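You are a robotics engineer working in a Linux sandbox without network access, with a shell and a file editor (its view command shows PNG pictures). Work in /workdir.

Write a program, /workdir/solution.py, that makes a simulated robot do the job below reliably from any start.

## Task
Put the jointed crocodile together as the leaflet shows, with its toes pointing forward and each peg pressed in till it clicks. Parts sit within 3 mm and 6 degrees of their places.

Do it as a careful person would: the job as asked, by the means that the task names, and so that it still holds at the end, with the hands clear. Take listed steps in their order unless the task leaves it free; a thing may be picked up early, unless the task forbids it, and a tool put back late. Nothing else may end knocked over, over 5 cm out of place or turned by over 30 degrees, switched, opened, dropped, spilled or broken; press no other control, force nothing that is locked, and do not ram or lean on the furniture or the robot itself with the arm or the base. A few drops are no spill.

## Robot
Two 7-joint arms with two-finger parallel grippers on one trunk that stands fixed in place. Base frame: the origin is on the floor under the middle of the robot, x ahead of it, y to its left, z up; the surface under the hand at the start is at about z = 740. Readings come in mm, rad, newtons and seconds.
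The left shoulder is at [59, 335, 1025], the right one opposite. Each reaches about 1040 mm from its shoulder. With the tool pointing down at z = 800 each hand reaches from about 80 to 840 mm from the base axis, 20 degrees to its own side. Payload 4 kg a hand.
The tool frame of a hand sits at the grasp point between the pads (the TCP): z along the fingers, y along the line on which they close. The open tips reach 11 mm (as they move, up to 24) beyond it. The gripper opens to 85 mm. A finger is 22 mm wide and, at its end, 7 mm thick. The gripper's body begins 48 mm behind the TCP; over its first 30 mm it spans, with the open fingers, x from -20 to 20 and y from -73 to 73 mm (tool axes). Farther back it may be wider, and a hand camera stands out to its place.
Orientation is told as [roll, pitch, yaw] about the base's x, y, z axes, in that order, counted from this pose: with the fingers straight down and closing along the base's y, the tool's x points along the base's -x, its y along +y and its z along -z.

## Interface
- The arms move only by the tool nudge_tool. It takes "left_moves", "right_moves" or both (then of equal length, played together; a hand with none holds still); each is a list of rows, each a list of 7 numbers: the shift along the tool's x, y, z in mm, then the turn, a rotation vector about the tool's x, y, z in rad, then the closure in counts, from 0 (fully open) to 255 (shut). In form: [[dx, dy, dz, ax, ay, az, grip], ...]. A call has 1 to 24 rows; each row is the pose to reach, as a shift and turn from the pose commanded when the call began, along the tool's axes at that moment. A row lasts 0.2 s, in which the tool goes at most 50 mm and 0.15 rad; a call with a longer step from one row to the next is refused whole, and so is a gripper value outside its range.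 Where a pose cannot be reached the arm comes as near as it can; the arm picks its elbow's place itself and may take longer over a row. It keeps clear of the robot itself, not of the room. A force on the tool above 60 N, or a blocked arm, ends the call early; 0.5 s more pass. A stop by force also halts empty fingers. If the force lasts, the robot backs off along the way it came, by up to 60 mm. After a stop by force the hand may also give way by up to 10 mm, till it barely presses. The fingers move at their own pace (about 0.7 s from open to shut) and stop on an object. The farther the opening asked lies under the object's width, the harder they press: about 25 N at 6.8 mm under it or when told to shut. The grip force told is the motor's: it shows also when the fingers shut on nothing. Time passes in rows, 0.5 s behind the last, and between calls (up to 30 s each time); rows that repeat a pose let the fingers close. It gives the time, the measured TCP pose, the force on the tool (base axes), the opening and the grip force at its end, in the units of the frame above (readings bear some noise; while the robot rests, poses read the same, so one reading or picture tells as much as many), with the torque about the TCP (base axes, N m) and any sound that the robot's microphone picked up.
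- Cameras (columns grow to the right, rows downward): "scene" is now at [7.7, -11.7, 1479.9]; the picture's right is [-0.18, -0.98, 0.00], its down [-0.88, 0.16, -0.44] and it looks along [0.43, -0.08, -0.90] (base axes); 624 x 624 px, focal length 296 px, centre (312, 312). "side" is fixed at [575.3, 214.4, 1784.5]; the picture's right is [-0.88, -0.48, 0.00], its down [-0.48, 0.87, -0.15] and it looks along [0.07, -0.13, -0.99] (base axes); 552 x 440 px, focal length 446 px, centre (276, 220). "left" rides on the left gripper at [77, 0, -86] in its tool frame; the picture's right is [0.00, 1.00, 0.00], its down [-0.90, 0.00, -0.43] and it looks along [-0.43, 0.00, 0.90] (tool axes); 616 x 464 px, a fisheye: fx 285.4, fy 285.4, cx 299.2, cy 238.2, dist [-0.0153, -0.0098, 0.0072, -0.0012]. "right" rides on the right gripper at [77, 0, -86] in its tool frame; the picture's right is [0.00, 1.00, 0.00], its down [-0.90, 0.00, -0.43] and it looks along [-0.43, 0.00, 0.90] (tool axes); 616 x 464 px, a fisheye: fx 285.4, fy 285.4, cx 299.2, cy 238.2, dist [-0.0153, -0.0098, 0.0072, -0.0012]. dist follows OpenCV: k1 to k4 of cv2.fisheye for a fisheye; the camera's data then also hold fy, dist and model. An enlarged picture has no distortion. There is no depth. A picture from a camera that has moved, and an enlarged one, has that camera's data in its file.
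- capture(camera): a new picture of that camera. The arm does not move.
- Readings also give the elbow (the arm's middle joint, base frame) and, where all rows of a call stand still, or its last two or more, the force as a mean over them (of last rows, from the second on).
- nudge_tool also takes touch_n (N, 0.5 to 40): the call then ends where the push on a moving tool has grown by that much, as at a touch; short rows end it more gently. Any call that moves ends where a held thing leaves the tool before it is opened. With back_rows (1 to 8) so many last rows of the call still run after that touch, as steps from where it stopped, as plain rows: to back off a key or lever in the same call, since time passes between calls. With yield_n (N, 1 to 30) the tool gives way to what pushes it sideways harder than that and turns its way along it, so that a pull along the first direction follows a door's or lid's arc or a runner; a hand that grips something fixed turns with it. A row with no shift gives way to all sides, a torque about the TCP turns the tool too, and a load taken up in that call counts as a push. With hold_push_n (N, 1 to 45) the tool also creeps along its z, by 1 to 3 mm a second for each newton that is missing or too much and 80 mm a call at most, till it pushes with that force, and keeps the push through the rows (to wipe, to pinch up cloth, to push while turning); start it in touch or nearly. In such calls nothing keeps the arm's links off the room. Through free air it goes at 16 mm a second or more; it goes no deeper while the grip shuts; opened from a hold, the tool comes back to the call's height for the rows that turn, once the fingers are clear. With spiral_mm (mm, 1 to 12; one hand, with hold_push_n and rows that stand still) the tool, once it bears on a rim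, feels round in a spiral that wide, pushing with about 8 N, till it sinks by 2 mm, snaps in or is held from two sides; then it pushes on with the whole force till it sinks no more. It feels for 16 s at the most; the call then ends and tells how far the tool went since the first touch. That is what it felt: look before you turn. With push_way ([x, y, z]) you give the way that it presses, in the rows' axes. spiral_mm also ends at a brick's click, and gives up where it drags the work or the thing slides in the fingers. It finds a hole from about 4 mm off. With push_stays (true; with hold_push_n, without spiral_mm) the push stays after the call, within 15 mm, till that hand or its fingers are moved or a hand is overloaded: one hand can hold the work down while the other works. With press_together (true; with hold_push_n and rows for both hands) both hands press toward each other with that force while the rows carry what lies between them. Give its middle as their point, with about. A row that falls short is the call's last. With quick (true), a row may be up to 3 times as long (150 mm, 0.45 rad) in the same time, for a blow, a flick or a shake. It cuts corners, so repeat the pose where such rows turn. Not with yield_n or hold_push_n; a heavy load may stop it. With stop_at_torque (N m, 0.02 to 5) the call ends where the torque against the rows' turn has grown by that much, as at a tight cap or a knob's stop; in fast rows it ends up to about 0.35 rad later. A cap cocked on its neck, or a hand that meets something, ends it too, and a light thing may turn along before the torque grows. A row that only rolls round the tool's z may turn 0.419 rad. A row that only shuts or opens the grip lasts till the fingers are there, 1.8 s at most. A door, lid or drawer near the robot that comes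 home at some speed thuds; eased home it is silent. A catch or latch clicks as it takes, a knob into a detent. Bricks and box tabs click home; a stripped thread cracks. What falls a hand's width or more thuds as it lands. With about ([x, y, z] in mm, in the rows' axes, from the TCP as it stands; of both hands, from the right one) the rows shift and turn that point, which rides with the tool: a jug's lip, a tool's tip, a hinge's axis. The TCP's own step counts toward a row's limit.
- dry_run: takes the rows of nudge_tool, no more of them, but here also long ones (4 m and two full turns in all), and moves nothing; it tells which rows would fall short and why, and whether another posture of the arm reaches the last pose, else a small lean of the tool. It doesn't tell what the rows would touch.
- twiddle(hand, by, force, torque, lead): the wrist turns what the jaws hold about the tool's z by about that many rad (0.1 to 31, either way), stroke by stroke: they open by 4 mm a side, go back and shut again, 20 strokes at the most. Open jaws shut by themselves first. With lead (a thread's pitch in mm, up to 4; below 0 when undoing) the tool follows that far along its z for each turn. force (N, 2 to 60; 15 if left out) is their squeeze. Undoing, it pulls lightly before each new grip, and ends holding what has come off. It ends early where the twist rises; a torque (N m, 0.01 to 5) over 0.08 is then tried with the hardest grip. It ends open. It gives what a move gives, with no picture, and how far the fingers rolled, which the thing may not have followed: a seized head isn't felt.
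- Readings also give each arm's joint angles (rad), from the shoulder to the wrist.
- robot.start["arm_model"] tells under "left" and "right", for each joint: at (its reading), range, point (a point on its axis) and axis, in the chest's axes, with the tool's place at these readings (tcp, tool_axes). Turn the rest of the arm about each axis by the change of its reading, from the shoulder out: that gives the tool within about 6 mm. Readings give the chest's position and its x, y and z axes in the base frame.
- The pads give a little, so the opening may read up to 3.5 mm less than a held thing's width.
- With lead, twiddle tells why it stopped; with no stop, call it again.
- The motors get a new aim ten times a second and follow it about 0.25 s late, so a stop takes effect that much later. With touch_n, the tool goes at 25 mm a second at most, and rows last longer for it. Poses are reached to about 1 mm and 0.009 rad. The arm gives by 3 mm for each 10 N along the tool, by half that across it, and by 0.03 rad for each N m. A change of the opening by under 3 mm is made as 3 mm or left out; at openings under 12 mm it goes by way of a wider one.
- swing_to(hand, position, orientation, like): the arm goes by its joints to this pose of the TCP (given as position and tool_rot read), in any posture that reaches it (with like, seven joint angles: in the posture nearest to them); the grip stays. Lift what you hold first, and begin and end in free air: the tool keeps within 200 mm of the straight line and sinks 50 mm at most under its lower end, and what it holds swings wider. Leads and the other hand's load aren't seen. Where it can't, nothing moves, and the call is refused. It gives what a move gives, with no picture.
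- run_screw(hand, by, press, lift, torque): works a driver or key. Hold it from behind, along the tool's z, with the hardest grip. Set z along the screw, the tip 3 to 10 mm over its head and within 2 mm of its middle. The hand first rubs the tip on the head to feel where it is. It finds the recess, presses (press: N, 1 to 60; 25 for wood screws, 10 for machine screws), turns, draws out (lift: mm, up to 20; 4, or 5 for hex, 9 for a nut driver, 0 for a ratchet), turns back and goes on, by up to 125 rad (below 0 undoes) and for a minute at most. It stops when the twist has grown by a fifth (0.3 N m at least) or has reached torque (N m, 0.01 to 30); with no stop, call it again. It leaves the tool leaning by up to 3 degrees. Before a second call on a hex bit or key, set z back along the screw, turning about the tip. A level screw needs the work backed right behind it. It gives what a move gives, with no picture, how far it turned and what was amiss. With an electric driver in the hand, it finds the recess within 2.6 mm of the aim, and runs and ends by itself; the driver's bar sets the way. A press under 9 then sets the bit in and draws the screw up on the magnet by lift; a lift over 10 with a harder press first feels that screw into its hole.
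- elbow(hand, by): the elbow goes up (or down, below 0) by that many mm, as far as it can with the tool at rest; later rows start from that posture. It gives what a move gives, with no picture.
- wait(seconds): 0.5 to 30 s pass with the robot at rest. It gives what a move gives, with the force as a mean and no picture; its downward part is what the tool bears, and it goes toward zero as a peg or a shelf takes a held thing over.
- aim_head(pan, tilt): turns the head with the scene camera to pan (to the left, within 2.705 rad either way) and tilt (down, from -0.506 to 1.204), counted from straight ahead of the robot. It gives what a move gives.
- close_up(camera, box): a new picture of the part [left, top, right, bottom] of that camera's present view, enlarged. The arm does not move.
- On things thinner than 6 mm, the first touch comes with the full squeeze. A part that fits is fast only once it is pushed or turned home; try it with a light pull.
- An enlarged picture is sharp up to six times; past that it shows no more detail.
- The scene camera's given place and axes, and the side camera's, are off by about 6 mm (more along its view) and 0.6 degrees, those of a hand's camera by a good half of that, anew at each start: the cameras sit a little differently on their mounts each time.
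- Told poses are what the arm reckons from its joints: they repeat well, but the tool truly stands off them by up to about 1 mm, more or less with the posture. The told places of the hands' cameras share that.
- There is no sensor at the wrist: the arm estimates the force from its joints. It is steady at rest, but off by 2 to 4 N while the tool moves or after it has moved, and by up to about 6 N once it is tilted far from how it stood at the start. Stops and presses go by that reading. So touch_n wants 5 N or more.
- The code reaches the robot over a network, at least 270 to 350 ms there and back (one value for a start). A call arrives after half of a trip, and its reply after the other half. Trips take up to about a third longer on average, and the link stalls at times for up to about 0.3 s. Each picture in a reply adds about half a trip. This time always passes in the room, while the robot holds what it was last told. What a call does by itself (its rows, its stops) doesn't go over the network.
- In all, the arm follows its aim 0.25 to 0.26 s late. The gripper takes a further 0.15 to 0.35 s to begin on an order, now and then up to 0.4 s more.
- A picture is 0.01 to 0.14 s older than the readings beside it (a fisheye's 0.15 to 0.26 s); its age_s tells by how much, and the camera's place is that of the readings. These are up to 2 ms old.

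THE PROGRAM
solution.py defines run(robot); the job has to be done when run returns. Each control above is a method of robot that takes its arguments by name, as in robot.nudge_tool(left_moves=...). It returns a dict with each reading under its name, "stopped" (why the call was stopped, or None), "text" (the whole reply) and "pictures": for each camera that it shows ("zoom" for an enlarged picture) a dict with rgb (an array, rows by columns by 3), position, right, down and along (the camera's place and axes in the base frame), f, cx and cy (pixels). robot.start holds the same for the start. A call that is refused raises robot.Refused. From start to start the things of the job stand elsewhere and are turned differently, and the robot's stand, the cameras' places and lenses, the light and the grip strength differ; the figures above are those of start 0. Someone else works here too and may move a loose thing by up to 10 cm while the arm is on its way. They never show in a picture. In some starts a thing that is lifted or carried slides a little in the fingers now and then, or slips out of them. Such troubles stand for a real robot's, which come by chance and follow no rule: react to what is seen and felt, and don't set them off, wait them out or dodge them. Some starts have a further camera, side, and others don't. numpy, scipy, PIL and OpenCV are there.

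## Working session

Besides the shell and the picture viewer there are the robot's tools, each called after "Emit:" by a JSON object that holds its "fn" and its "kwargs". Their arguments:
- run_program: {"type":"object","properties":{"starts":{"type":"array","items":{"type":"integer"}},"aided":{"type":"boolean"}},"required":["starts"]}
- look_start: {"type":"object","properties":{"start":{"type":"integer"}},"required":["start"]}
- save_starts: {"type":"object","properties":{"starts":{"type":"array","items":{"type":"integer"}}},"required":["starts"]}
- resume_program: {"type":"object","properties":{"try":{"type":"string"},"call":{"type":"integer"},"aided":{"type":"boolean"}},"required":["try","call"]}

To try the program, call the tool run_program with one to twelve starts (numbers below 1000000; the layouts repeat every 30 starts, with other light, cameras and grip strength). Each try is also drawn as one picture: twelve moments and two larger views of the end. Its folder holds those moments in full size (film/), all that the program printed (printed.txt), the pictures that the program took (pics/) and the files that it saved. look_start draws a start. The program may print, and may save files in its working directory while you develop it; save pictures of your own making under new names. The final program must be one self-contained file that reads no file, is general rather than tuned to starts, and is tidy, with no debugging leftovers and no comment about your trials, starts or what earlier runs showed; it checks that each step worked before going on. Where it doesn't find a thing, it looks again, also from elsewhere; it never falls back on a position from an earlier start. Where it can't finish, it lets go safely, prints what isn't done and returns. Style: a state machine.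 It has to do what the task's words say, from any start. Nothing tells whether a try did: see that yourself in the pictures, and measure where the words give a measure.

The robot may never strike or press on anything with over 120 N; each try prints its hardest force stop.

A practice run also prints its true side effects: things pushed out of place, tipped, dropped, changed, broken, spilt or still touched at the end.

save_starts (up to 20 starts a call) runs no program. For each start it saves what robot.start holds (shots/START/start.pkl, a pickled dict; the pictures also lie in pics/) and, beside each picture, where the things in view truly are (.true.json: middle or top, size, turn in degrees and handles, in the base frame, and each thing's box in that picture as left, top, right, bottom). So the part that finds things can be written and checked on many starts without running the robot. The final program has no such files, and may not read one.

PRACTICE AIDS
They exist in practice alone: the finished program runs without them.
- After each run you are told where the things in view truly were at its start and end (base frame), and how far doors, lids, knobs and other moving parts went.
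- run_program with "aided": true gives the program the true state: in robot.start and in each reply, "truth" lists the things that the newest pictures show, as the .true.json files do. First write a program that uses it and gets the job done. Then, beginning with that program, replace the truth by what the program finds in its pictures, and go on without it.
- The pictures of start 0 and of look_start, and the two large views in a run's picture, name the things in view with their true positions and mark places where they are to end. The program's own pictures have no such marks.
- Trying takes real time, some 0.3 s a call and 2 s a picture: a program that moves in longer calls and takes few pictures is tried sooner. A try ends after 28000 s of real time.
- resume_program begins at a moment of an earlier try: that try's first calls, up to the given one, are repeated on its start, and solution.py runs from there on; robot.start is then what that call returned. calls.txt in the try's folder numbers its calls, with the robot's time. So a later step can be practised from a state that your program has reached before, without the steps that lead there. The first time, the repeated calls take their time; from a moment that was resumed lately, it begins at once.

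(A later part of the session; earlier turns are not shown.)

Emit:
{"fn": "run_program", "kwargs": {"starts": [0,2,5,11,14,18,19,27]}}

```text
start 0: the program ran to its end; ended at 1273 s after 706 calls; force stops 0; side effects: none; picture: runs/020_start0/film.png
truly, at the start (base frame, mm): crocodile head middle [587.0, 18.0, 752.0], turned -126.0 degrees; chest piece middle [431.0, 28.0, 752.0], turned -146.0 degrees; hip piece middle [585.0, 179.0, 752.0], turned -136.0 degrees; upper tail piece middle [715.0, 209.0, 752.0], turned -113.0 degrees; tail tip middle [364.0, -82.0, 752.0], turned 86.0 degrees; right leg middle [701.0, -91.0, 750.0], turned -126.0 degrees; left leg middle [645.0, -161.0, 750.0], turned -112.0 degrees; right leg middle [601.0, -239.0, 750.0], turned -144.0 degrees; left leg middle [723.0, 107.0, 750.0], turned 150.0 degrees; hinge peg middle [489.0, -55.0, 746.0], turned 11.0 degrees; hinge peg middle [524.0, -215.0, 746.0], turned -107.0 degrees; hinge peg middle [629.0, -64.0, 746.0], turned 117.0 degrees; hinge peg middle [440.0, -322.0, 746.0], turned -6.0 degrees; jointed crocodile leaflet middle [879.0, -259.0, 873.0], turned -146.0 degrees
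truly, at the end (base frame, mm): crocodile head middle [551.0, 61.0, 752.0], turned -126.0 degrees; chest piece middle [508.0, 6.0, 752.0], turned -131.0 degrees; hip piece middle [472.0, -37.0, 752.0], turned -130.0 degrees; upper tail piece middle [438.0, -78.0, 752.0], turned -129.0 degrees; tail tip middle [398.0, -131.0, 752.0], turned -125.0 degrees; right leg middle [542.0, -24.0, 750.0], turned -133.0 degrees; left leg middle [474.0, 36.0, 750.0], turned -131.0 degrees; right leg middle [510.0, -63.0, 750.0], turned -130.0 degrees; left leg middle [440.0, -5.0, 750.0], turned -130.0 degrees; hinge peg middle [454.0, -59.0, 760.0], turned -139.0 degrees; hinge peg middle [526.0, 27.0, 760.0], turned -130.0 degrees; hinge peg middle [490.0, -15.0, 760.0], turned 100.0 degrees; hinge peg middle [422.0, -98.0, 760.0], turned -90.0 degrees
The crocodile is put together.

start 2: the program ran to its end; ended at 1373 s after 765 calls; force stops 0; side effects: none; picture: runs/020_start2/film.png
truly, at the start (base frame, mm): crocodile head middle [686.0, 25.0, 752.0], turned 150.0 degrees; chest piece middle [423.0, -25.0, 752.0], turned 71.0 degrees; hip piece middle [555.0, -35.0, 752.0], turned -134.0 degrees; upper tail piece middle [832.0, 47.0, 752.0], turned 134.0 degrees; tail tip middle [600.0, 129.0, 752.0], turned 110.0 degrees; right leg middle [692.0, 212.0, 750.0], turned 74.0 degrees; left leg middle [619.0, -152.0, 750.0], turned -53.0 degrees; right leg middle [910.0, 6.0, 750.0], turned -141.0 degrees; left leg middle [566.0, -288.0, 750.0], turned -39.0 degrees; hinge peg middle [305.0, -140.0, 746.0], turned -65.0 degrees; hinge peg middle [509.0, -189.0, 746.0], turned 140.0 degrees; hinge peg middle [735.0, -170.0, 746.0],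 turned -32.0 degrees; hinge peg middle [504.0, -247.0, 746.0], turned -70.0 degrees
truly, at the end (base frame, mm): crocodile head middle [616.0, 2.0, 752.0], turned -154.0 degrees; chest piece middle [553.0, -31.0, 752.0], turned -149.0 degrees; hip piece middle [505.0, -60.0, 752.0], turned -149.0 degrees; upper tail piece middle [459.0, -87.0, 752.0], turned -152.0 degrees; tail tip middle [399.0, -116.0, 752.0], turned -155.0 degrees; right leg middle [577.0, -70.0, 750.0], turned -150.0 degrees; left leg middle [484.0, -20.0, 750.0], turned -147.0 degrees; right leg middle [533.0, -97.0, 750.0], turned -149.0 degrees; left leg middle [530.0, 8.0, 750.0], turned -150.0 degrees; hinge peg middle [481.0, -75.0, 760.0], turned 85.0 degrees; hinge peg middle [529.0, -46.0, 760.0], turned -157.0 degrees; hinge peg middle [437.0, -99.0, 760.0], turned 177.0 degrees; hinge peg middle [577.0, -16.0, 760.0], turned -157.0 degrees
truly, parts that move: light switch rocker turns from -7 (shut) to 7 (open) degrees: 7 at the start, 7 to 7 on the way, 7 at the end
CALIBRATE: the right hand didn't feel the table where it should be
PIN: the peg missed its hole
RECOVER: the peg isn't where it was
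MOVE_ASIDE: the fingers met something on their way down to the peg
The crocodile is put together.

start 5: the program ran to its end; ended at 1385 s after 747 calls; force stops 0; side effects: none; picture: runs/020_start5/film.png
truly, at the start (base frame, mm): crocodile head middle [478.0, -33.0, 752.0], turned 157.0 degrees; chest piece middle [365.0, -84.0, 752.0], turned -61.0 degrees; hip piece middle [630.0, 100.0, 752.0], turned 155.0 degrees; upper tail piece middle [856.0, 56.0, 752.0], turned 50.0 degrees; tail tip middle [560.0, -133.0, 752.0], turned 147.0 degrees; right leg middle [750.0, 209.0, 750.0], turned -175.0 degrees; left leg middle [525.0, -223.0, 750.0], turned 129.0 degrees; right leg middle [689.0, -233.0, 750.0], turned -139.0 degrees; left leg middle [686.0, -54.0, 750.0], turned 7.0 degrees; hinge peg middle [445.0, -151.0, 746.0], turned -96.0 degrees; hinge peg middle [640.0, -402.0, 746.0], turned 171.0 degrees; hinge peg middle [417.0, -193.0, 746.0], turned 132.0 degrees; hinge peg middle [624.0, -199.0, 746.0], turned 108.0 degrees; jointed crocodile leaflet middle [912.0, -286.0, 873.0], turned -130.0 degrees
truly, at the end (base frame, mm): crocodile head middle [593.0, 18.0, 752.0], turned -147.0 degrees; chest piece middle [534.0, -20.0, 752.0], turned -147.0 degrees; hip piece middle [486.0, -50.0, 752.0], turned -148.0 degrees; upper tail piece middle [442.0, -79.0, 752.0], turned -144.0 degrees; tail tip middle [387.0, -117.0, 752.0], turned -146.0 degrees; right leg middle [513.0, -87.0, 750.0], turned -149.0 degrees; left leg middle [510.0, 18.0, 750.0], turned -147.0 degrees; right leg middle [558.0, -58.0, 750.0], turned -149.0 degrees; left leg middle [466.0, -9.0, 750.0], turned -146.0 degrees; hinge peg middle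 [510.0, -35.0, 760.0], turned -139.0 degrees; hinge peg middle [422.0, -94.0, 760.0], turned -153.0 degrees; hinge peg middle [557.0, -5.0, 760.0], turned -147.0 degrees; hinge peg middle [463.0, -65.0, 760.0], turned -154.0 degrees
PRESS: the peg in the chest didn't click
PICK: the hip isn't where it was
The crocodile is put together.

start 11: the program ran to its end; ended at 1514 s after 874 calls; force stops 0; side effects: none; picture: runs/020_start11/film.png
truly, at the start (base frame, mm): crocodile head middle [634.0, 215.0, 752.0], turned -100.0 degrees; chest piece middle [616.0, 2.0, 752.0], turned 92.0 degrees; hip piece middle [549.0, 123.0, 752.0], turned -92.0 degrees; upper tail piece middle [480.0, 236.0, 752.0], turned -9.0 degrees; tail tip middle [412.0, -44.0, 752.0], turned -50.0 degrees; right leg middle [755.0, 59.0, 750.0], turned -41.0 degrees; left leg middle [684.0, -130.0, 750.0], turned -135.0 degrees; right leg middle [479.0, 66.0, 750.0], turned -144.0 degrees; left leg middle [861.0, 75.0, 750.0], turned -135.0 degrees; hinge peg middle [614.0, -143.0, 746.0], turned -93.0 degrees; hinge peg middle [509.0, -145.0, 746.0], turned -160.0 degrees; hinge peg middle [444.0, 6.0, 746.0], turned -168.0 degrees; hinge peg middle [394.0, 134.0, 746.0], turned -112.0 degrees
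truly, at the end (base frame, mm): crocodile head middle [628.0, -4.0, 752.0], turned -178.0 degrees; chest piece middle [558.0, -6.0, 752.0], turned -179.0 degrees; hip piece middle [502.0, -7.0, 752.0], turned -179.0 degrees; upper tail piece middle [450.0, -9.0, 752.0], turned -177.0 degrees; tail tip middle [384.0, -12.0, 752.0], turned -178.0 degrees; right leg middle [507.0, -52.0, 750.0], turned 180.0 degrees; left leg middle [557.0, 39.0, 750.0], turned -178.0 degrees; right leg middle [559.0, -51.0, 750.0], turned -180.0 degrees; left leg middle [861.0, 75.0, 750.0], turned -135.0 degrees; hinge peg middle [425.0, -11.0, 760.0], turned -177.0 degrees; hinge peg middle [530.0, -7.0, 760.0], turned -177.0 degrees; hinge peg middle [585.0, -5.0, 760.0], turned 152.0 degrees; hinge peg middle [474.0, -8.0, 760.0], turned 176.0 degrees
truly, parts that move: light switch rocker turns from -7 (shut) to 7 (open) degrees: 7 at the start, 7 to 7 on the way, 7 at the end
CALIBRATE: the left camera lost sight of the tail tip
PICK: the peg isn't where it was
MOVE_ASIDE: the tail tip left the right hand
PLAN: no loose chest is seen
PLAN: no loose chest is seen
PLAN: no loose chest is seen
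PLAN: no loose chest is seen
Not done.

start 14: the program ran to its end; ended at 5025 s after 2243 calls; force stops 0; side effects: none; picture: runs/020_start14/film.png
truly, at the start (base frame, mm): crocodile head middle [719.0, -40.0, 752.0], turned 1.0 degrees; chest piece middle [431.0, 79.0, 752.0], turned -27.0 degrees; hip piece middle [562.0, 170.0, 752.0], turned -173.0 degrees; upper tail piece middle [804.0, 42.0, 752.0], turned -173.0 degrees; tail tip middle [615.0, -101.0, 752.0], turned 148.0 degrees; right leg middle [539.0, -18.0, 750.0], turned 13.0 degrees; left leg middle [661.0, 220.0, 750.0], turned -176.0 degrees; right leg middle [583.0, -268.0, 750.0], turned -18.0 degrees; left leg middle [658.0, 89.0, 750.0], turned 119.0 degrees; hinge peg middle [456.0, -20.0, 746.0], turned -19.0 degrees; hinge peg middle [557.0, 65.0, 746.0], turned 154.0 degrees; hinge peg middle [566.0, -184.0, 746.0], turned -108.0 degrees; hinge peg middle [666.0, -215.0, 746.0], turned 29.0 degrees; jointed crocodile leaflet middle [880.0, -202.0, 873.0], turned -131.0 degrees
truly, at the end (base frame, mm): crocodile head middle [694.0, -139.0, 752.0], turned 5.0 degrees; chest piece middle [431.0, 79.0, 752.0], turned -27.0 degrees; hip piece middle [562.0, 170.0, 752.0], turned -173.0 degrees; upper tail piece middle [804.0, 42.0, 752.0], turned -173.0 degrees; tail tip middle [608.0, -173.0, 752.0], turned 148.0 degrees; right leg middle [501.0, 128.0, 750.0], turned 13.0 degrees; left leg middle [661.0, 220.0, 750.0], turned -176.0 degrees; right leg middle [583.0, -268.0, 750.0], turned -18.0 degrees; left leg middle [658.0, 89.0, 750.0], turned 119.0 degrees; hinge peg middle [368.0, -101.0, 747.0], turned -109.0 degrees; hinge peg middle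 [535.0, 87.0, 747.0], turned -116.0 degrees; hinge peg middle [566.0, -184.0, 746.0], turned -108.0 degrees; hinge peg middle [666.0, -215.0, 746.0], turned 29.0 degrees
Not done.

start 18: the program ran to its end; ended at 1220 s after 672 calls; force stops 0; side effects: none; picture: runs/020_start18/film.png
truly, at the start (base frame, mm): crocodile head middle [665.0, 6.0, 752.0], turned -146.0 degrees; chest piece middle [705.0, 326.0, 752.0], turned -87.0 degrees; hip piece middle [649.0, 138.0, 752.0], turned 86.0 degrees; upper tail piece middle [870.0, 181.0, 752.0], turned -166.0 degrees; tail tip middle [344.0, 4.0, 752.0], turned 57.0 degrees; right leg middle [820.0, 73.0, 750.0], turned 126.0 degrees; left leg middle [641.0, -160.0, 750.0], turned -127.0 degrees; right leg middle [549.0, -96.0, 750.0], turned 69.0 degrees; left leg middle [549.0, 198.0, 750.0], turned -129.0 degrees; hinge peg middle [412.0, 90.0, 746.0], turned 36.0 degrees; hinge peg middle [495.0, -33.0, 746.0], turned 150.0 degrees; hinge peg middle [296.0, 58.0, 746.0], turned 171.0 degrees; hinge peg middle [538.0, 122.0, 746.0], turned -12.0 degrees
truly, at the end (base frame, mm): crocodile head middle [631.0, 44.0, 752.0], turned -164.0 degrees; chest piece middle [564.0, 24.0, 752.0], turned -162.0 degrees; hip piece middle [510.0, 8.0, 752.0], turned -165.0 degrees; upper tail piece middle [459.0, -6.0, 752.0], turned -164.0 degrees; tail tip middle [396.0, -24.0, 752.0], turned -164.0 degrees; right leg middle [525.0, -34.0, 750.0], turned -166.0 degrees; left leg middle [502.0, 54.0, 750.0], turned -165.0 degrees; right leg middle [579.0, -19.0, 750.0], turned -161.0 degrees; left leg middle [551.0, 67.0, 750.0], turned -163.0 degrees; hinge peg middle [483.0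, 1.0, 760.0], turned 170.0 degrees; hinge peg middle [590.0, 33.0, 760.0], turned 147.0 degrees; hinge peg middle [537.0, 16.0, 761.0], turned 6.0 degrees; hinge peg middle [435.0, -13.0, 760.0], turned -167.0 degrees
PICK: the head isn't where it was
PIN: the peg left the left hand
The crocodile is put together.

start 19: the program ran to its end; ended at 1220 s after 638 calls; force stops 0; side effects: none; picture: runs/020_start19/film.png
truly, at the start (base frame, mm): crocodile head middle [550.0, 185.0, 752.0], turned 167.0 degrees; chest piece middle [320.0, -32.0, 752.0], turned -50.0 degrees; hip piece middle [557.0, -40.0, 752.0], turned 122.0 degrees; upper tail piece middle [300.0, 87.0, 752.0], turned 68.0 degrees; tail tip middle [422.0, -107.0, 752.0], turned 62.0 degrees; right leg middle [382.0, 197.0, 750.0], turned 152.0 degrees; left leg middle [520.0, -143.0, 750.0], turned -64.0 degrees; right leg middle [402.0, 67.0, 750.0], turned 27.0 degrees; left leg middle [496.0, 68.0, 750.0], turned -80.0 degrees; hinge peg middle [567.0, 96.0, 746.0], turned -167.0 degrees; hinge peg middle [443.0, -201.0, 746.0], turned 23.0 degrees; hinge peg middle [303.0, -236.0, 746.0], turned 165.0 degrees; hinge peg middle [381.0, -191.0, 746.0], turned 9.0 degrees; jointed crocodile leaflet middle [732.0, -33.0, 873.0], turned -92.0 degrees
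truly, at the end (base frame, mm): crocodile head middle [465.0, 41.0, 752.0], turned 120.0 degrees; chest piece middle [430.0, 103.0, 752.0], turned 120.0 degrees; hip piece middle [400.0, 150.0, 752.0], turned 126.0 degrees; upper tail piece middle [370.0, 194.0, 752.0], turned 125.0 degrees; tail tip middle [333.0, 249.0, 752.0], turned 123.0 degrees; right leg middle [390.0, 80.0, 750.0], turned 119.0 degrees; left leg middle [469.0, 126.0, 750.0], turned 121.0 degrees; right leg middle [365.0, 121.0, 750.0], turned 122.0 degrees; left leg middle [439.0, 173.0, 750.0], turned 126.0 degrees; hinge peg middle [355.0, 214.0, 760.0], turned 128.0 degrees; hinge peg middle [416.0, 127.0, 760.0], turned -53.0 degrees; hinge peg middle [384.0, 173.0, 760.0], turned -60.0 degrees; hinge peg middle [444.0, 78.0, 760.0], turned -70.0 degrees; pierced panel middle [531.0, 660.0, 797.0], turned -90.0 degrees; top frame middle [599.0, 515.0, 747.0], turned -87.0 degrees; pierced panel middle [583.0, 660.0, 797.0], turned -90.0 degrees
JOIN: the chest has slid in the fingers
PIN: the peg left the right hand
SURVEY: swing_to was refused: it found no way there; nothing moved
ADD_LEG: the right leg left the left hand
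The crocodile is put together.

start 27: the program ran to its end; ended at 187 s after 89 calls; force stops 0; side effects: none; picture: runs/020_start27/film.png
truly, at the start (base frame, mm): crocodile head middle [639.0, 119.0, 752.0], turned -46.0 degrees; chest piece middle [498.0, 88.0, 752.0], turned -140.0 degrees; hip piece middle [455.0, -13.0, 752.0], turned 121.0 degrees; upper tail piece middle [603.0, 240.0, 752.0], turned -116.0 degrees; tail tip middle [352.0, 21.0, 752.0], turned -110.0 degrees; right leg middle [722.0, 43.0, 750.0], turned -143.0 degrees; left leg middle [687.0, -23.0, 750.0], turned 57.0 degrees; right leg middle [643.0, -100.0, 750.0], turned -136.0 degrees; left leg middle [559.0, -201.0, 750.0], turned -180.0 degrees; hinge peg middle [381.0, 151.0, 746.0], turned -175.0 degrees; hinge peg middle [572.0, -109.0, 746.0], turned 70.0 degrees; hinge peg middle [523.0, -130.0, 746.0], turned -12.0 degrees; hinge peg middle [604.0, 2.0, 746.0], turned -73.0 degrees; jointed crocodile leaflet middle [808.0, -210.0, 873.0], turned -142.0 degrees
truly, at the end (base frame, mm): crocodile head middle [639.0, 119.0, 752.0], turned -46.0 degrees; chest piece middle [498.0, 88.0, 752.0], turned -140.0 degrees; hip piece middle [455.0, -13.0, 752.0], turned 121.0 degrees; upper tail piece middle [603.0, 240.0, 752.0], turned -116.0 degrees; tail tip middle [302.0, -41.0, 752.0], turned -110.0 degrees; right leg middle [722.0, 43.0, 750.0], turned -143.0 degrees; left leg middle [687.0, -23.0, 750.0], turned 57.0 degrees; right leg middle [643.0, -100.0, 750.0], turned -136.0 degrees; left leg middle [559.0, -201.0, 750.0], turned -180.0 degrees; hinge peg middle [381.0, 151.0, 746.0], turned -175.0 degrees; hinge peg middle [572.0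, -109.0, 746.0], turned 70.0 degrees; hinge peg middle [523.0, -130.0, 746.0], turned -12.0 degrees; hinge peg middle [604.0, 2.0, 746.0], turned -73.0 degrees
CALIBRATE: the left camera lost sight of the tail tip
CALIBRATE: the left camera lost sight of the tail tip
CALIBRATE: the left camera lost sight of the tail tip
CALIBRATE: the left camera lost sight of the tail tip
Not done.
```

```bash
cd /workdir && ls && wc -l src/* && ls runs 2>/dev/null | tail
```

```text
__pycache__
data
pics
runs
shots
solution.py
src
start0
tools
view
   66 src/10_geometry.py
  207 src/20_shapes.py
  221 src/30_fit.py
  123 src/40_search.py
  240 src/50_arm.py
   84 src/60_bench.py
  139 src/70_plan.py
  289 src/80_crew.py
  245 src/90_job.py
 1614 total
018_start7
019_start25
020_start0
020_start11
020_start14
020_start18
020_start19
020_start2
020_start27
020_start5
```

```bash
cd /workdir && cat src/10_* src/20_* src/30_*
```

```text
from collections import Counter
from enum import Enum
from functools import cache, cached_property
from itertools import product

import cv2
import numpy as np
from scipy.optimize import least_squares
from scipy.spatial import ConvexHull
from scipy.spatial.transform import Rotation

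# ---------------------------------------------------------------------------
# Poses: 4 x 4 matrices, lengths in mm
# ---------------------------------------------------------------------------

UP = np.array([0.0, 0.0, 1.0])
LEVEL = np.array([1.0, 1.0, 0.0])
TABLE_TOP = 740.0


def pose(position=(0, 0, 0), turn=(0, 0, 0)):
    """The pose with this position and rotation (a matrix or a rotation vector)."""
    turn = np.asarray(turn, float)
    result = np.eye(4)
    result[:3, :3] = turn if turn.ndim == 2 else Rotation.from_rotvec(turn).as_matrix()
    result[:3, 3] = position
    return result


def flat(x, y, z, yaw):
    return pose((x, y, z), (0, 0, yaw))


def raised(frame, height):
    return pose(UP * height) @ frame


def inverse(frame):
    back = frame[:3, :3].T
    return pose(-back @ frame[:3, 3], back)


def apply(frame, points):
    return np.asarray(points, float) @ frame[:3, :3].T + frame[:3, 3]


def turn_of(frame):
    return Rotation.from_matrix(frame[:3, :3]).as_rotvec()


def yaw_of(frame):
    return np.arctan2(frame[1, 0], frame[0, 0])


def wrap(angle):
    return (angle + np.pi) % (2 * np.pi) - np.pi


def length(vector):
    return np.linalg.norm(vector, axis=-1)


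def unit(vector):
    return vector / np.maximum(length(vector), 1e-9)[..., None]


# ---------------------------------------------------------------------------
# The parts' shapes. Each is a union of convex solids. A part's x runs toward
# the tail and its z up; its origin lies on the table under its front hole (the
# head's only hole, a leg's knob). A peg lies with its x toward its head, and
# its origin is on the table under the place where its head and shaft meet.
# ---------------------------------------------------------------------------


def circle(x, y, z, radius, count):
    angles = np.arange(count) * 2 * np.pi / count
    return np.c_[x + radius * np.cos(angles), y + radius * np.sin(angles), np.full(count, z)]


def posts(bottom, *rows):
    """The corners of a solid spanned by upright posts (x, y, top[, radius])."""
    tops = np.vstack([circle(*row, 32) if len(row) == 4 else [row] for row in rows])
    return np.vstack([tops, tops * [1, 1, 0] + [0, 0, bottom]])


def mirrored(corners):
    return corners * [1, -1, 1]


def whole(corners):
    return np.vstack([corners, mirrored(corners)])


def turned(*profile):
    """The corners of a solid of revolution with this profile of (z, radius)."""
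    return np.vstack([circle(0, 0, z, radius, 32) for z, radius in profile])


def block(xs, ys, zs):
    return np.array([(x, y, z) for x in xs for y in ys for z in zs], float)


class Shape:
    """Convex solids, and the rims of the holes in them as (x, y, z, radius)."""

    def __init__(self, wood, solids, holes=()):
        self.wood = wood
        self.solids = solids
        self.holes = holes
        self.faces = [np.unique(ConvexHull(solid).equations.round(5), axis=0) for solid in solids]
        self.corners = np.vstack(solids)
        self.middle = (self.corners.min(0) + self.corners.max(0)) / 2
        self.radius = length(self.corners - self.middle).max()

    @cached_property
    def skin(self):
        """Points strewn over the solids' edges and faces."""
        lines = [np.linspace(solid[first], solid[second], int(length(solid[first] - solid[second]) / 4) + 2)
                 for solid in self.solids for first, second, _ in ConvexHull(solid).simplices]
        return np.unique(np.vstack(lines + self.solids).round(), axis=0)

    def distance(self, points):
        """About how far each point is from the shape; below zero inside it."""
        return np.min([(points @ faces[:, :3].T + faces[:, 3]).max(-1) for faces in self.faces], 0)

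    def depth(self, eye, rays):
        """How far along each ray the shape begins; infinite where the ray misses it."""
        nearest = np.full(len(rays), np.inf)
        close = length(np.cross(rays, self.middle - eye)) < self.radius
        if close.any():
            for faces in self.faces:
                slope = rays[close] @ faces[:, :3].T
                reach = -(faces[:, :3] @ eye + faces[:, 3]) / np.where(slope == 0, 1e-12, slope)
                enter = np.where(slope < 0, reach, -np.inf).max(1)
                leave = np.where(slope < 0, np.inf, reach).min(1)
                hit = (enter < leave) & (leave > 0)
                nearest[close] = np.minimum(nearest[close], np.where(hit, enter, np.inf))
        return nearest


class Thing:
    """A shape at a pose."""

    def __init__(self, kind, frame, shape=None):
        self.kind = kind
        self.frame = frame
        self.shape = shape or SHAPES[kind]

    @property
    def middle(self):
        return apply(self.frame, self.shape.middle)

    @property
    def skin(self):
        return apply(self.frame, self.shape.skin)

    def at(self, frame):
        return Thing(self.kind, frame, self.shape)

    def moved(self, step):
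        """Shifted by the first three of these numbers and turned about its middle by the others."""
        return self.at(pose(self.middle + step[:3], step[3:]) @ pose(-self.middle) @ self.frame)

    def depth(self, eye, rays):
        return self.shape.depth(apply(inverse(self.frame), eye), rays @ self.frame[:3, :3])

    def distance(self, points):
        return self.shape.distance(apply(inverse(self.frame), points))


def clearance(points, things, enough):
    """The least distance from these points to these things, where it is less than enough."""
    least = enough
    for thing in things:
        near = points[length(points - thing.middle) < thing.shape.radius + enough]
        if len(near):
            least = min(least, thing.distance(near).min())
    return least


def body(wood, pitch, socket, middle, flank):
    """A body piece: its upper lug, its middle, its two flanks, and its lower lug if it has one."""
    solids = [whole(posts(10.2, (0, 0, 22.5, 11), (0, 0, 23.5, 8), (12, 11, 22.5))),
              whole(posts(0, *middle)), posts(0, *flank), mirrored(posts(0, *flank))]
    holes = [(0, 0, 23.4, 3.3)]
    if pitch:
        solids.append(posts(0, (pitch, 0, 10, 11)))
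        holes.append((pitch, 0, 10, 3.3))
    if socket:
        holes += [(socket, side * SOCKET_Y, 22.9, 5.5) for side in (1, -1)]
    return Shape(wood, solids, holes)


def head():
    cheek = posts(0, (-14, 23, 19.8), (-2.1, 22.1, 19.7), (-1.3, 11.5, 23.2), (-14, 11.5, 23.5), (-1.8, 17, 22.7))
    sections = [
        [(-96.2, 0.6, 14.8), (-94.1, 7.3, 14.6), (-88.9, 11.4, 13.6), (-83, 12.5, 13.1), (-66, 11.3, 12.9),
         (-90, 5, 18), (-66, 7, 18)],
        [(-66, 11.3, 12.9), (-58, 12.1, 13.4), (-66, 7, 18), (-58, 7.5, 18)],
        [(-58, 12.1, 13.4), (-48, 14.8, 15), (-58, 7.5, 18), (-48, 10, 20)],
        [(-48, 14.8, 15), (-32.3, 21.2, 17.9), (-26.1, 22.9, 19.6), (-11.5, 22.9, 19.1), (-34, 13, 26),
         (-11.5, 16, 23.6)]]
    solids = [whole(posts(0, *rows)) for rows in sections]
    return Shape("red", solids + [cheek, mirrored(cheek), posts(0, (0, 0, 10, 11))], [(0, 0, 10, 3.3)])


def leg(side):
    elbow = [(9.4, 28.8, 16, 7), (9, 28.5, 18.5, 4.8), (-0.1, 26.7, 16.2)]
    solids = [
        posts(10.6, (0, 0, 20.4, 5)),
        posts(10.6, (-2.6, 0, 20.4), (2.6, 0, 20.4), (-2.6, 11, 20.3), (2.6, 11, 20.3)),
        posts(0, (-6.4, 9.7, 18.1), (-7.1, 13, 18), (-6.5, 15.9, 18), (6.6, 9.8, 18.5), (0, 13.1, 19.8, 4.5), *elbow),
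        posts(0, (-9.4, 36.9, 15.2), (-0.3, 47.4, 13.4), (-4.5, 41.5, 16.9, 4), *elbow),
        posts(0, (-17.5, 40.1, 14.5, 2.9), (-5, 40.4, 15.8, 3), (-17.2, 40, 16.4, 1.3)),
        posts(0, (-13.9, 49.7, 11.1, 2.9), (-5, 41.5, 15.3, 3), (-13.8, 49.6, 14.2, 1.3)),
        posts(0, (-5.1, 54.7, 8.9, 2.8), (-3.1, 42, 14, 2.9), (-5.1, 54.5, 12.1, 1.3))]
    return Shape("orange", [solid * [1, side, 1] for solid in solids])


PITCH = {"head": 0, "chest": 56, "hip": 56, "upper tail": 50}
SOCKET_X = {"chest": 30, "hip": 26}
SOCKET_Y = 19
LUG_TOP = 23.4
PEG_SHAFT, PEG_HEAD, PEG_RADIUS = 21.5, 13.4, 6.5
PEG_AXIS = pose((0, 0, PEG_RADIUS), (0, np.pi / 2, 0))

SHAPES = {
    "head": head(),
    "chest": body("tan", PITCH["chest"], SOCKET_X["chest"],
                  [(11.4, 26.2, 20.7), (14.4, 27.9, 19.5), (44.5, 27.9, 19.5), (11.5, 18, 23.5), (44.5, 18, 23.5)],
                  [(1.3, 11.3, 23.4), (2.1, 21.7, 20.6), (14.2, 27.9, 19.2), (53.5, 27.9, 19.7), (54.7, 11.5, 23),
                   (54, 20, 23.3), (1.9, 18, 22.9)]),
    "hip": body("red", PITCH["hip"], SOCKET_X["hip"],
                [(11.5, 27.9, 19.6), (42, 27.9, 19), (44.5, 27, 20.6), (11.5, 18, 23.5), (44.5, 18, 23.5)],
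                [(1.4, 11.3, 22.8), (2.6, 27.9, 19.5), (42.1, 27.9, 19), (53.6, 24.5, 20.2), (54.7, 11.5, 23.1),
                 (54.1, 19, 23), (2, 20, 23.1)]),
    "upper tail": body("tan", PITCH["upper tail"], None,
                       [(11.5, 21.9, 18.7), (38.5, 18.5, 18.3), (11.5, 16, 22.9), (38.5, 13, 23.1)],
                       [(1.4, 11.3, 23.4), (2.1, 23.3, 19.1), (48.3, 17.2, 17.7), (48.7, 11.6, 22.8), (1.7, 17, 22.8)]),
    "tail tip": body("red", None, None,
                     [(11.5, 15.5, 19.6), (50.1, 10.2, 15.1), (93, 3.1, 10.3), (11.5, 8, 23.5), (35, 8, 21.2),
                      (60, 5, 17.5), (92.9, 1, 14.3)],
                     [(1.3, 11.4, 22.7), (1.8, 16.8, 18.8), (20.1, 14.3, 16.8), (20, 9, 21)]),
    "right leg": leg(1),
    "left leg": leg(-1),
    "peg": Shape("dark", [apply(PEG_AXIS, turned((0, PEG_RADIUS), (9.2, PEG_RADIUS), (12, 4.6), (PEG_HEAD, 1.3))),
                          apply(PEG_AXIS, turned((0, 3), (-19, 3), (-PEG_SHAFT, 1.65)))]),
}


def tip_reach(gap):
    """How far the fingertips reach beyond the TCP at this opening."""
    return np.sqrt(57.15 ** 2 - (gap / 2 - 5.5) ** 2) - 32.8


def slab(x, ys, zs):
    return block((-x, x), ys, zs)


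@cache
def gripper(gap):
    """The fingers and the gripper's body in the tool's axes, a little oversize."""
    tip, inner = tip_reach(gap), gap / 2
    pad = slab(11.5, (inner, inner + 8), (tip + 0.5, tip - 38))
    knuckle = np.vstack([slab(8, (inner + 7,), (tip - 8,)), slab(14, (inner + 1, inner + 18), (tip - 38,)),
                         slab(14, (inner + 1, inner + 33), (tip - 55,))])
    links = np.vstack([slab(20, (inner + 2, inner + 35), (tip - 42,)), slab(20, (0, 70), (-70,))])
    solids = [pad, knuckle, links]
    return Shape("plastic", solids + [mirrored(solid) for solid in solids] + [slab(24, (-45, 45), (-46, -80))])


WRIST = Shape("plastic", [slab(40, (-45, 45), (-80, -115)), block((-62, 75), (-48, 48), (-115, -300)),
                          block((30, 100), (-20, 20), (-72, -115))])
# ---------------------------------------------------------------------------
# Measuring a known thing: its outline is laid on the edges in a picture
# ---------------------------------------------------------------------------


class View:
    """An enlarged (pinhole) picture and the pose of its camera."""

    def __init__(self, picture, frame, blockers=()):
        self.image = picture["rgb"].astype(np.float32)
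        self.frame = frame
        self.eye = frame[:3, 3]
        self.focal = picture["f"]
        self.centre = np.array([picture["cx"], picture["cy"]]) - 0.5
        self.size = np.array(self.image.shape[1::-1])
        self.blockers = list(blockers)

    def project(self, points):
        local = (points - self.eye) @ self.frame[:3, :3]
        return self.centre + self.focal * local[..., :2] / np.maximum(local[..., 2:], 1)

    def rays(self, pixels):
        local = (pixels - self.centre) / self.focal
        return unit(np.concatenate([local, np.ones_like(local[..., :1])], -1)) @ self.frame[:3, :3].T

    def meets(self, pixel, height):
        """Where a pixel's ray comes down to this height."""
        ray = self.rays(pixel)
        return self.eye + ray * (height - self.eye[2]) / min(ray[2], -0.05)

    def holds(self, pixels, margin=0):
        return ((pixels >= margin) & (pixels <= self.size - 1 - margin)).all(-1)

    def sample(self, pixels):
        return cv2.remap(self.image, pixels.astype(np.float32), None, cv2.INTER_LINEAR,
                         borderMode=cv2.BORDER_REPLICATE)

    def scale(self, point):
        """Pixels per mm at a point."""
        return self.focal / max((point - self.eye) @ self.frame[:3, 2], 1)

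    def mask(self, things):
        result = np.zeros(self.image.shape[:2], np.uint8)
        for thing in things:
            fill(result, [self.project(apply(thing.frame, solid)) for solid in thing.shape.solids])
        return result > 0


def fill(image, clouds):
    """Paints the convex hull of each cloud of pixels."""
    for cloud in clouds:
        hull = cv2.convexHull(np.clip(cloud * 16, -1e6, 1e6).round().astype(np.int32))
        cv2.fillConvexPoly(image, hull, 1, shift=4)


def rim(view, thing, solid, spacing):
    """Points along a solid's silhouette, with their outward normals in the picture."""
    pixels = view.project(apply(thing.frame, solid))
    first = cv2.convexHull(pixels.astype(np.float32), returnPoints=False)[:, 0]
    second = np.roll(first, -1)
    steps = pixels[second] - pixels[first]
    ends = np.cumsum(length(steps))
    marks = np.arange(spacing / 2, ends[-1], spacing)
    edge = np.searchsorted(ends, marks)
    share = ((ends[edge] - marks) / length(steps)[edge])[:, None]
    points = solid[first[edge]] * share + solid[second[edge]] * (1 - share)
    return points, unit(steps[edge])[:, ::-1] * [1, -1]


def nearest(view, things, pixels):
    """For each pixel, the depth and index of the first of these things on its ray."""
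    rays = view.rays(pixels)
    depths = np.array([thing.depth(view.eye, rays) for thing in things] + [np.full(len(rays), 1e6)])
    return depths.min(0), depths.argmin(0)


BARE, HOLE = -1, -2


def outline(view, thing, others):
    """The visible outline: its points on the thing, their normals in the picture,
    and what lies beyond each (an index into others, BARE or HOLE)."""
    scale = view.scale(thing.middle)
    spacing = max(3.0, scale * min(1.2, thing.shape.radius / 25))
    rims = [rim(view, thing, solid, spacing) for solid in thing.shape.solids]
    points, normals = (np.vstack(column) for column in zip(*rims))
    pixels = view.project(apply(thing.frame, points))
    keep = view.holds(pixels, 4)
    for gap in (0.1, 1.0):
        keep[keep] = np.isinf(thing.depth(view.eye, view.rays(pixels[keep] + normals[keep] * gap * scale)))
    points, normals, pixels = points[keep], normals[keep], pixels[keep]
    distance = length(apply(thing.frame, points) - view.eye)
    inner, _ = nearest(view, others, pixels - normals * scale)
    outer, beyond = nearest(view, others, pixels + normals * scale)
    _, hider = nearest(view, view.blockers, pixels + normals * scale)
    alike = np.array([other.shape.wood == thing.shape.wood for other in others] + [False])
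    keep = (inner > distance - 1) & (outer > distance - 1) & ~alike[beyond] & (hider == len(view.blockers))
    found = [(points[keep], normals[keep], np.where(beyond == len(others), BARE, beyond)[keep])]
    for x, y, z, radius in thing.shape.holes:
        ring = circle(x, y, z, radius, 20)
        spots = apply(thing.frame, ring)
        pixels = view.project(spots)
        along = unit(np.roll(pixels, -1, 0) - np.roll(pixels, 1, 0))
        inward = along[:, ::-1] * [1, -1]
        inward *= np.sign(((pixels.mean(0) - pixels) * inward).sum(1))[:, None]
        front, _ = nearest(view, [thing] + others + view.blockers, pixels)
        keep = view.holds(pixels, 4) & (front > length(spots - view.eye) - 3)
        found.append((ring[keep], inward[keep], np.full(keep.sum(), HOLE)))
    return tuple(np.concatenate(column) for column in zip(*found))


def median_colour(pixels):
    pixels = pixels.reshape(-1, 3)
    return np.median(pixels, 0) if len(pixels) else np.zeros(3)


def contrast(inside, outside):
    """Colour weights that tell two colours apart whatever their shading; the step comes to 1."""
    spread = 64 * np.eye(3) + 0.03 * (np.outer(inside, inside) + np.outer(outside, outside))
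    weights = np.linalg.solve(spread, inside - outside)
    return weights / max(weights @ (inside - outside), 0.3)


class Edges:
    """Where a thing's outline is seen: for each of its points, a plane through the camera."""

    def __init__(self, view, thing, others, reach):
        points, normals, beyond = outline(view, thing, others)
        self.view = view
        self.tolerance = max(reach / 4, 0.5 / view.scale(thing.middle))
        self.expected = len(points)
        self.points, self.planes = points, np.zeros((0, 3))
        if not len(points):
            return
        scale = view.scale(thing.middle)
        pixels = view.project(apply(thing.frame, points))
        span = int(np.ceil(reach * scale)) + 1
        offsets = np.arange(-span - 4, span + 5)
        along = normals[:, ::-1] * [1, -1]
        lines = pixels[:, None] + normals[:, None] * offsets[:, None]
        profiles = np.mean([view.sample(lines + along[:, None] * side) for side in (-2, -1, 0, 1, 2)], 0)
        inside = median_colour(view.image[view.mask([thing]) & ~view.mask(view.blockers)])
        signal = np.zeros(profiles.shape[:2], np.float32)
        for kind in np.unique(beyond):
            rows = beyond == kind
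            if kind == HOLE:
                weights = inside / (0.7 * inside @ inside + 1)
            else:
                weights = contrast(inside, median_colour(profiles[rows, -3:]))
            signal[rows] = profiles[rows] @ weights
        drop = cv2.filter2D(signal, -1, np.array([[0.1, 0.3, 0.35, 0, -0.35, -0.3, -0.1]], np.float32))
        drop, offsets = drop[:, 3:-3], offsets[3:-3]
        peak = (drop[:, 1:-1] >= drop[:, :-2]) & (drop[:, 1:-1] > drop[:, 2:])
        merit = peak * drop[:, 1:-1] / (1 + 0.7 * (offsets[1:-1] / span) ** 2)
        rows, best = np.arange(len(drop)), merit.argmax(1) + 1
        before, top, after = (drop[rows, best + step] for step in (-1, 0, 1))
        shift = offsets[best] + 0.5 * (before - after) / np.minimum(before - 2 * top + after, -1e-6)
        seen = merit.max(1) > 0.1
        spots = (pixels + normals * shift[:, None])[seen]
        self.points = points[seen]
        planes = unit(np.cross(view.rays(spots + along[seen]), view.rays(spots)))
        self.planes = planes @ view.frame[:3, :3]

    def misses(self, frame, camera=None):
        """How far (mm) each point lies off its plane, with the thing at this pose."""
        camera = self.view.frame if camera is None else camera
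        return (apply(inverse(camera) @ frame, self.points) * self.planes).sum(1)

    def strain(self, frame, camera=None):
        """The misses, weighted so that stray edges count for little."""
        misses = self.misses(frame, camera) / self.tolerance
        return np.sign(misses) * np.sqrt(np.log1p(misses ** 2) * 40 / max(len(misses), 40))

    def support(self, frame, camera=None):
        """The share of the expected outline that is seen in its place."""
        return (np.abs(self.misses(frame, camera)) < 2.5 * self.tolerance).sum() / max(self.expected, 20)


ON_TABLE = np.array([10, 10, 0.1, 0.001, 0.001, 0.3])


def refine(view, thing, others, slack, reaches=(3, 1.5, 0.8)):
    """The thing at the pose that fits the picture, and the support for it. The slack
    tells how far it may well be from its given pose, as a step of Thing.moved."""
    step, found = np.zeros(6), thing
    for reach in reaches:
        edges = Edges(view, found, others, reach)
        step = least_squares(lambda trial: np.r_[edges.strain(thing.moved(trial * slack).frame), trial], step,
                             max_nfev=15).x
        found = thing.moved(step * slack)
    return found, edges.support(found.frame)


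def hand_eye(sightings, thing):
    """From pairs of a view and the thing as fitted to it: the correction of the camera's
    pose that makes them agree, and how far (mm) they then still disagree."""
    slack = np.r_[4, 4, 4, 0.01, 0.01, 0.01, ON_TABLE]
    edges = [Edges(view, found, [], 0.8) for view, found in sightings]
    sound = [np.abs(seen.misses(found.frame)) < 0.5 for seen, (_, found) in zip(edges, sightings)]

    def misses(trial):
        step = trial * slack
        fix, frame = pose(step[:3], step[3:6]), thing.moved(step[6:]).frame
        return np.concatenate([seen.misses(frame, seen.view.frame @ fix)[keep] for seen, keep in zip(edges, sound)])

    best = least_squares(lambda trial: np.r_[misses(trial), trial], np.zeros(12)).x
    return pose(*(best * slack)[:6].reshape(2, 3)), np.sqrt(np.mean(misses(best) ** 2))


def true_camera(camera, believed, true):
    """The pose from which the true points look as the believed ones do from this camera."""
    slack = np.r_[8, 8, 8, 0.012, 0.012, 0.012]
    rays = unit(apply(inverse(camera), believed))

    def candidate(trial):
        return camera @ pose(*(trial * slack).reshape(2, 3))

    def misses(trial):
        return np.r_[np.cross(rays, apply(inverse(candidate(trial)), true)).ravel(), trial]

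    return candidate(least_squares(misses, np.zeros(6), loss="soft_l1", f_scale=2).x)
```

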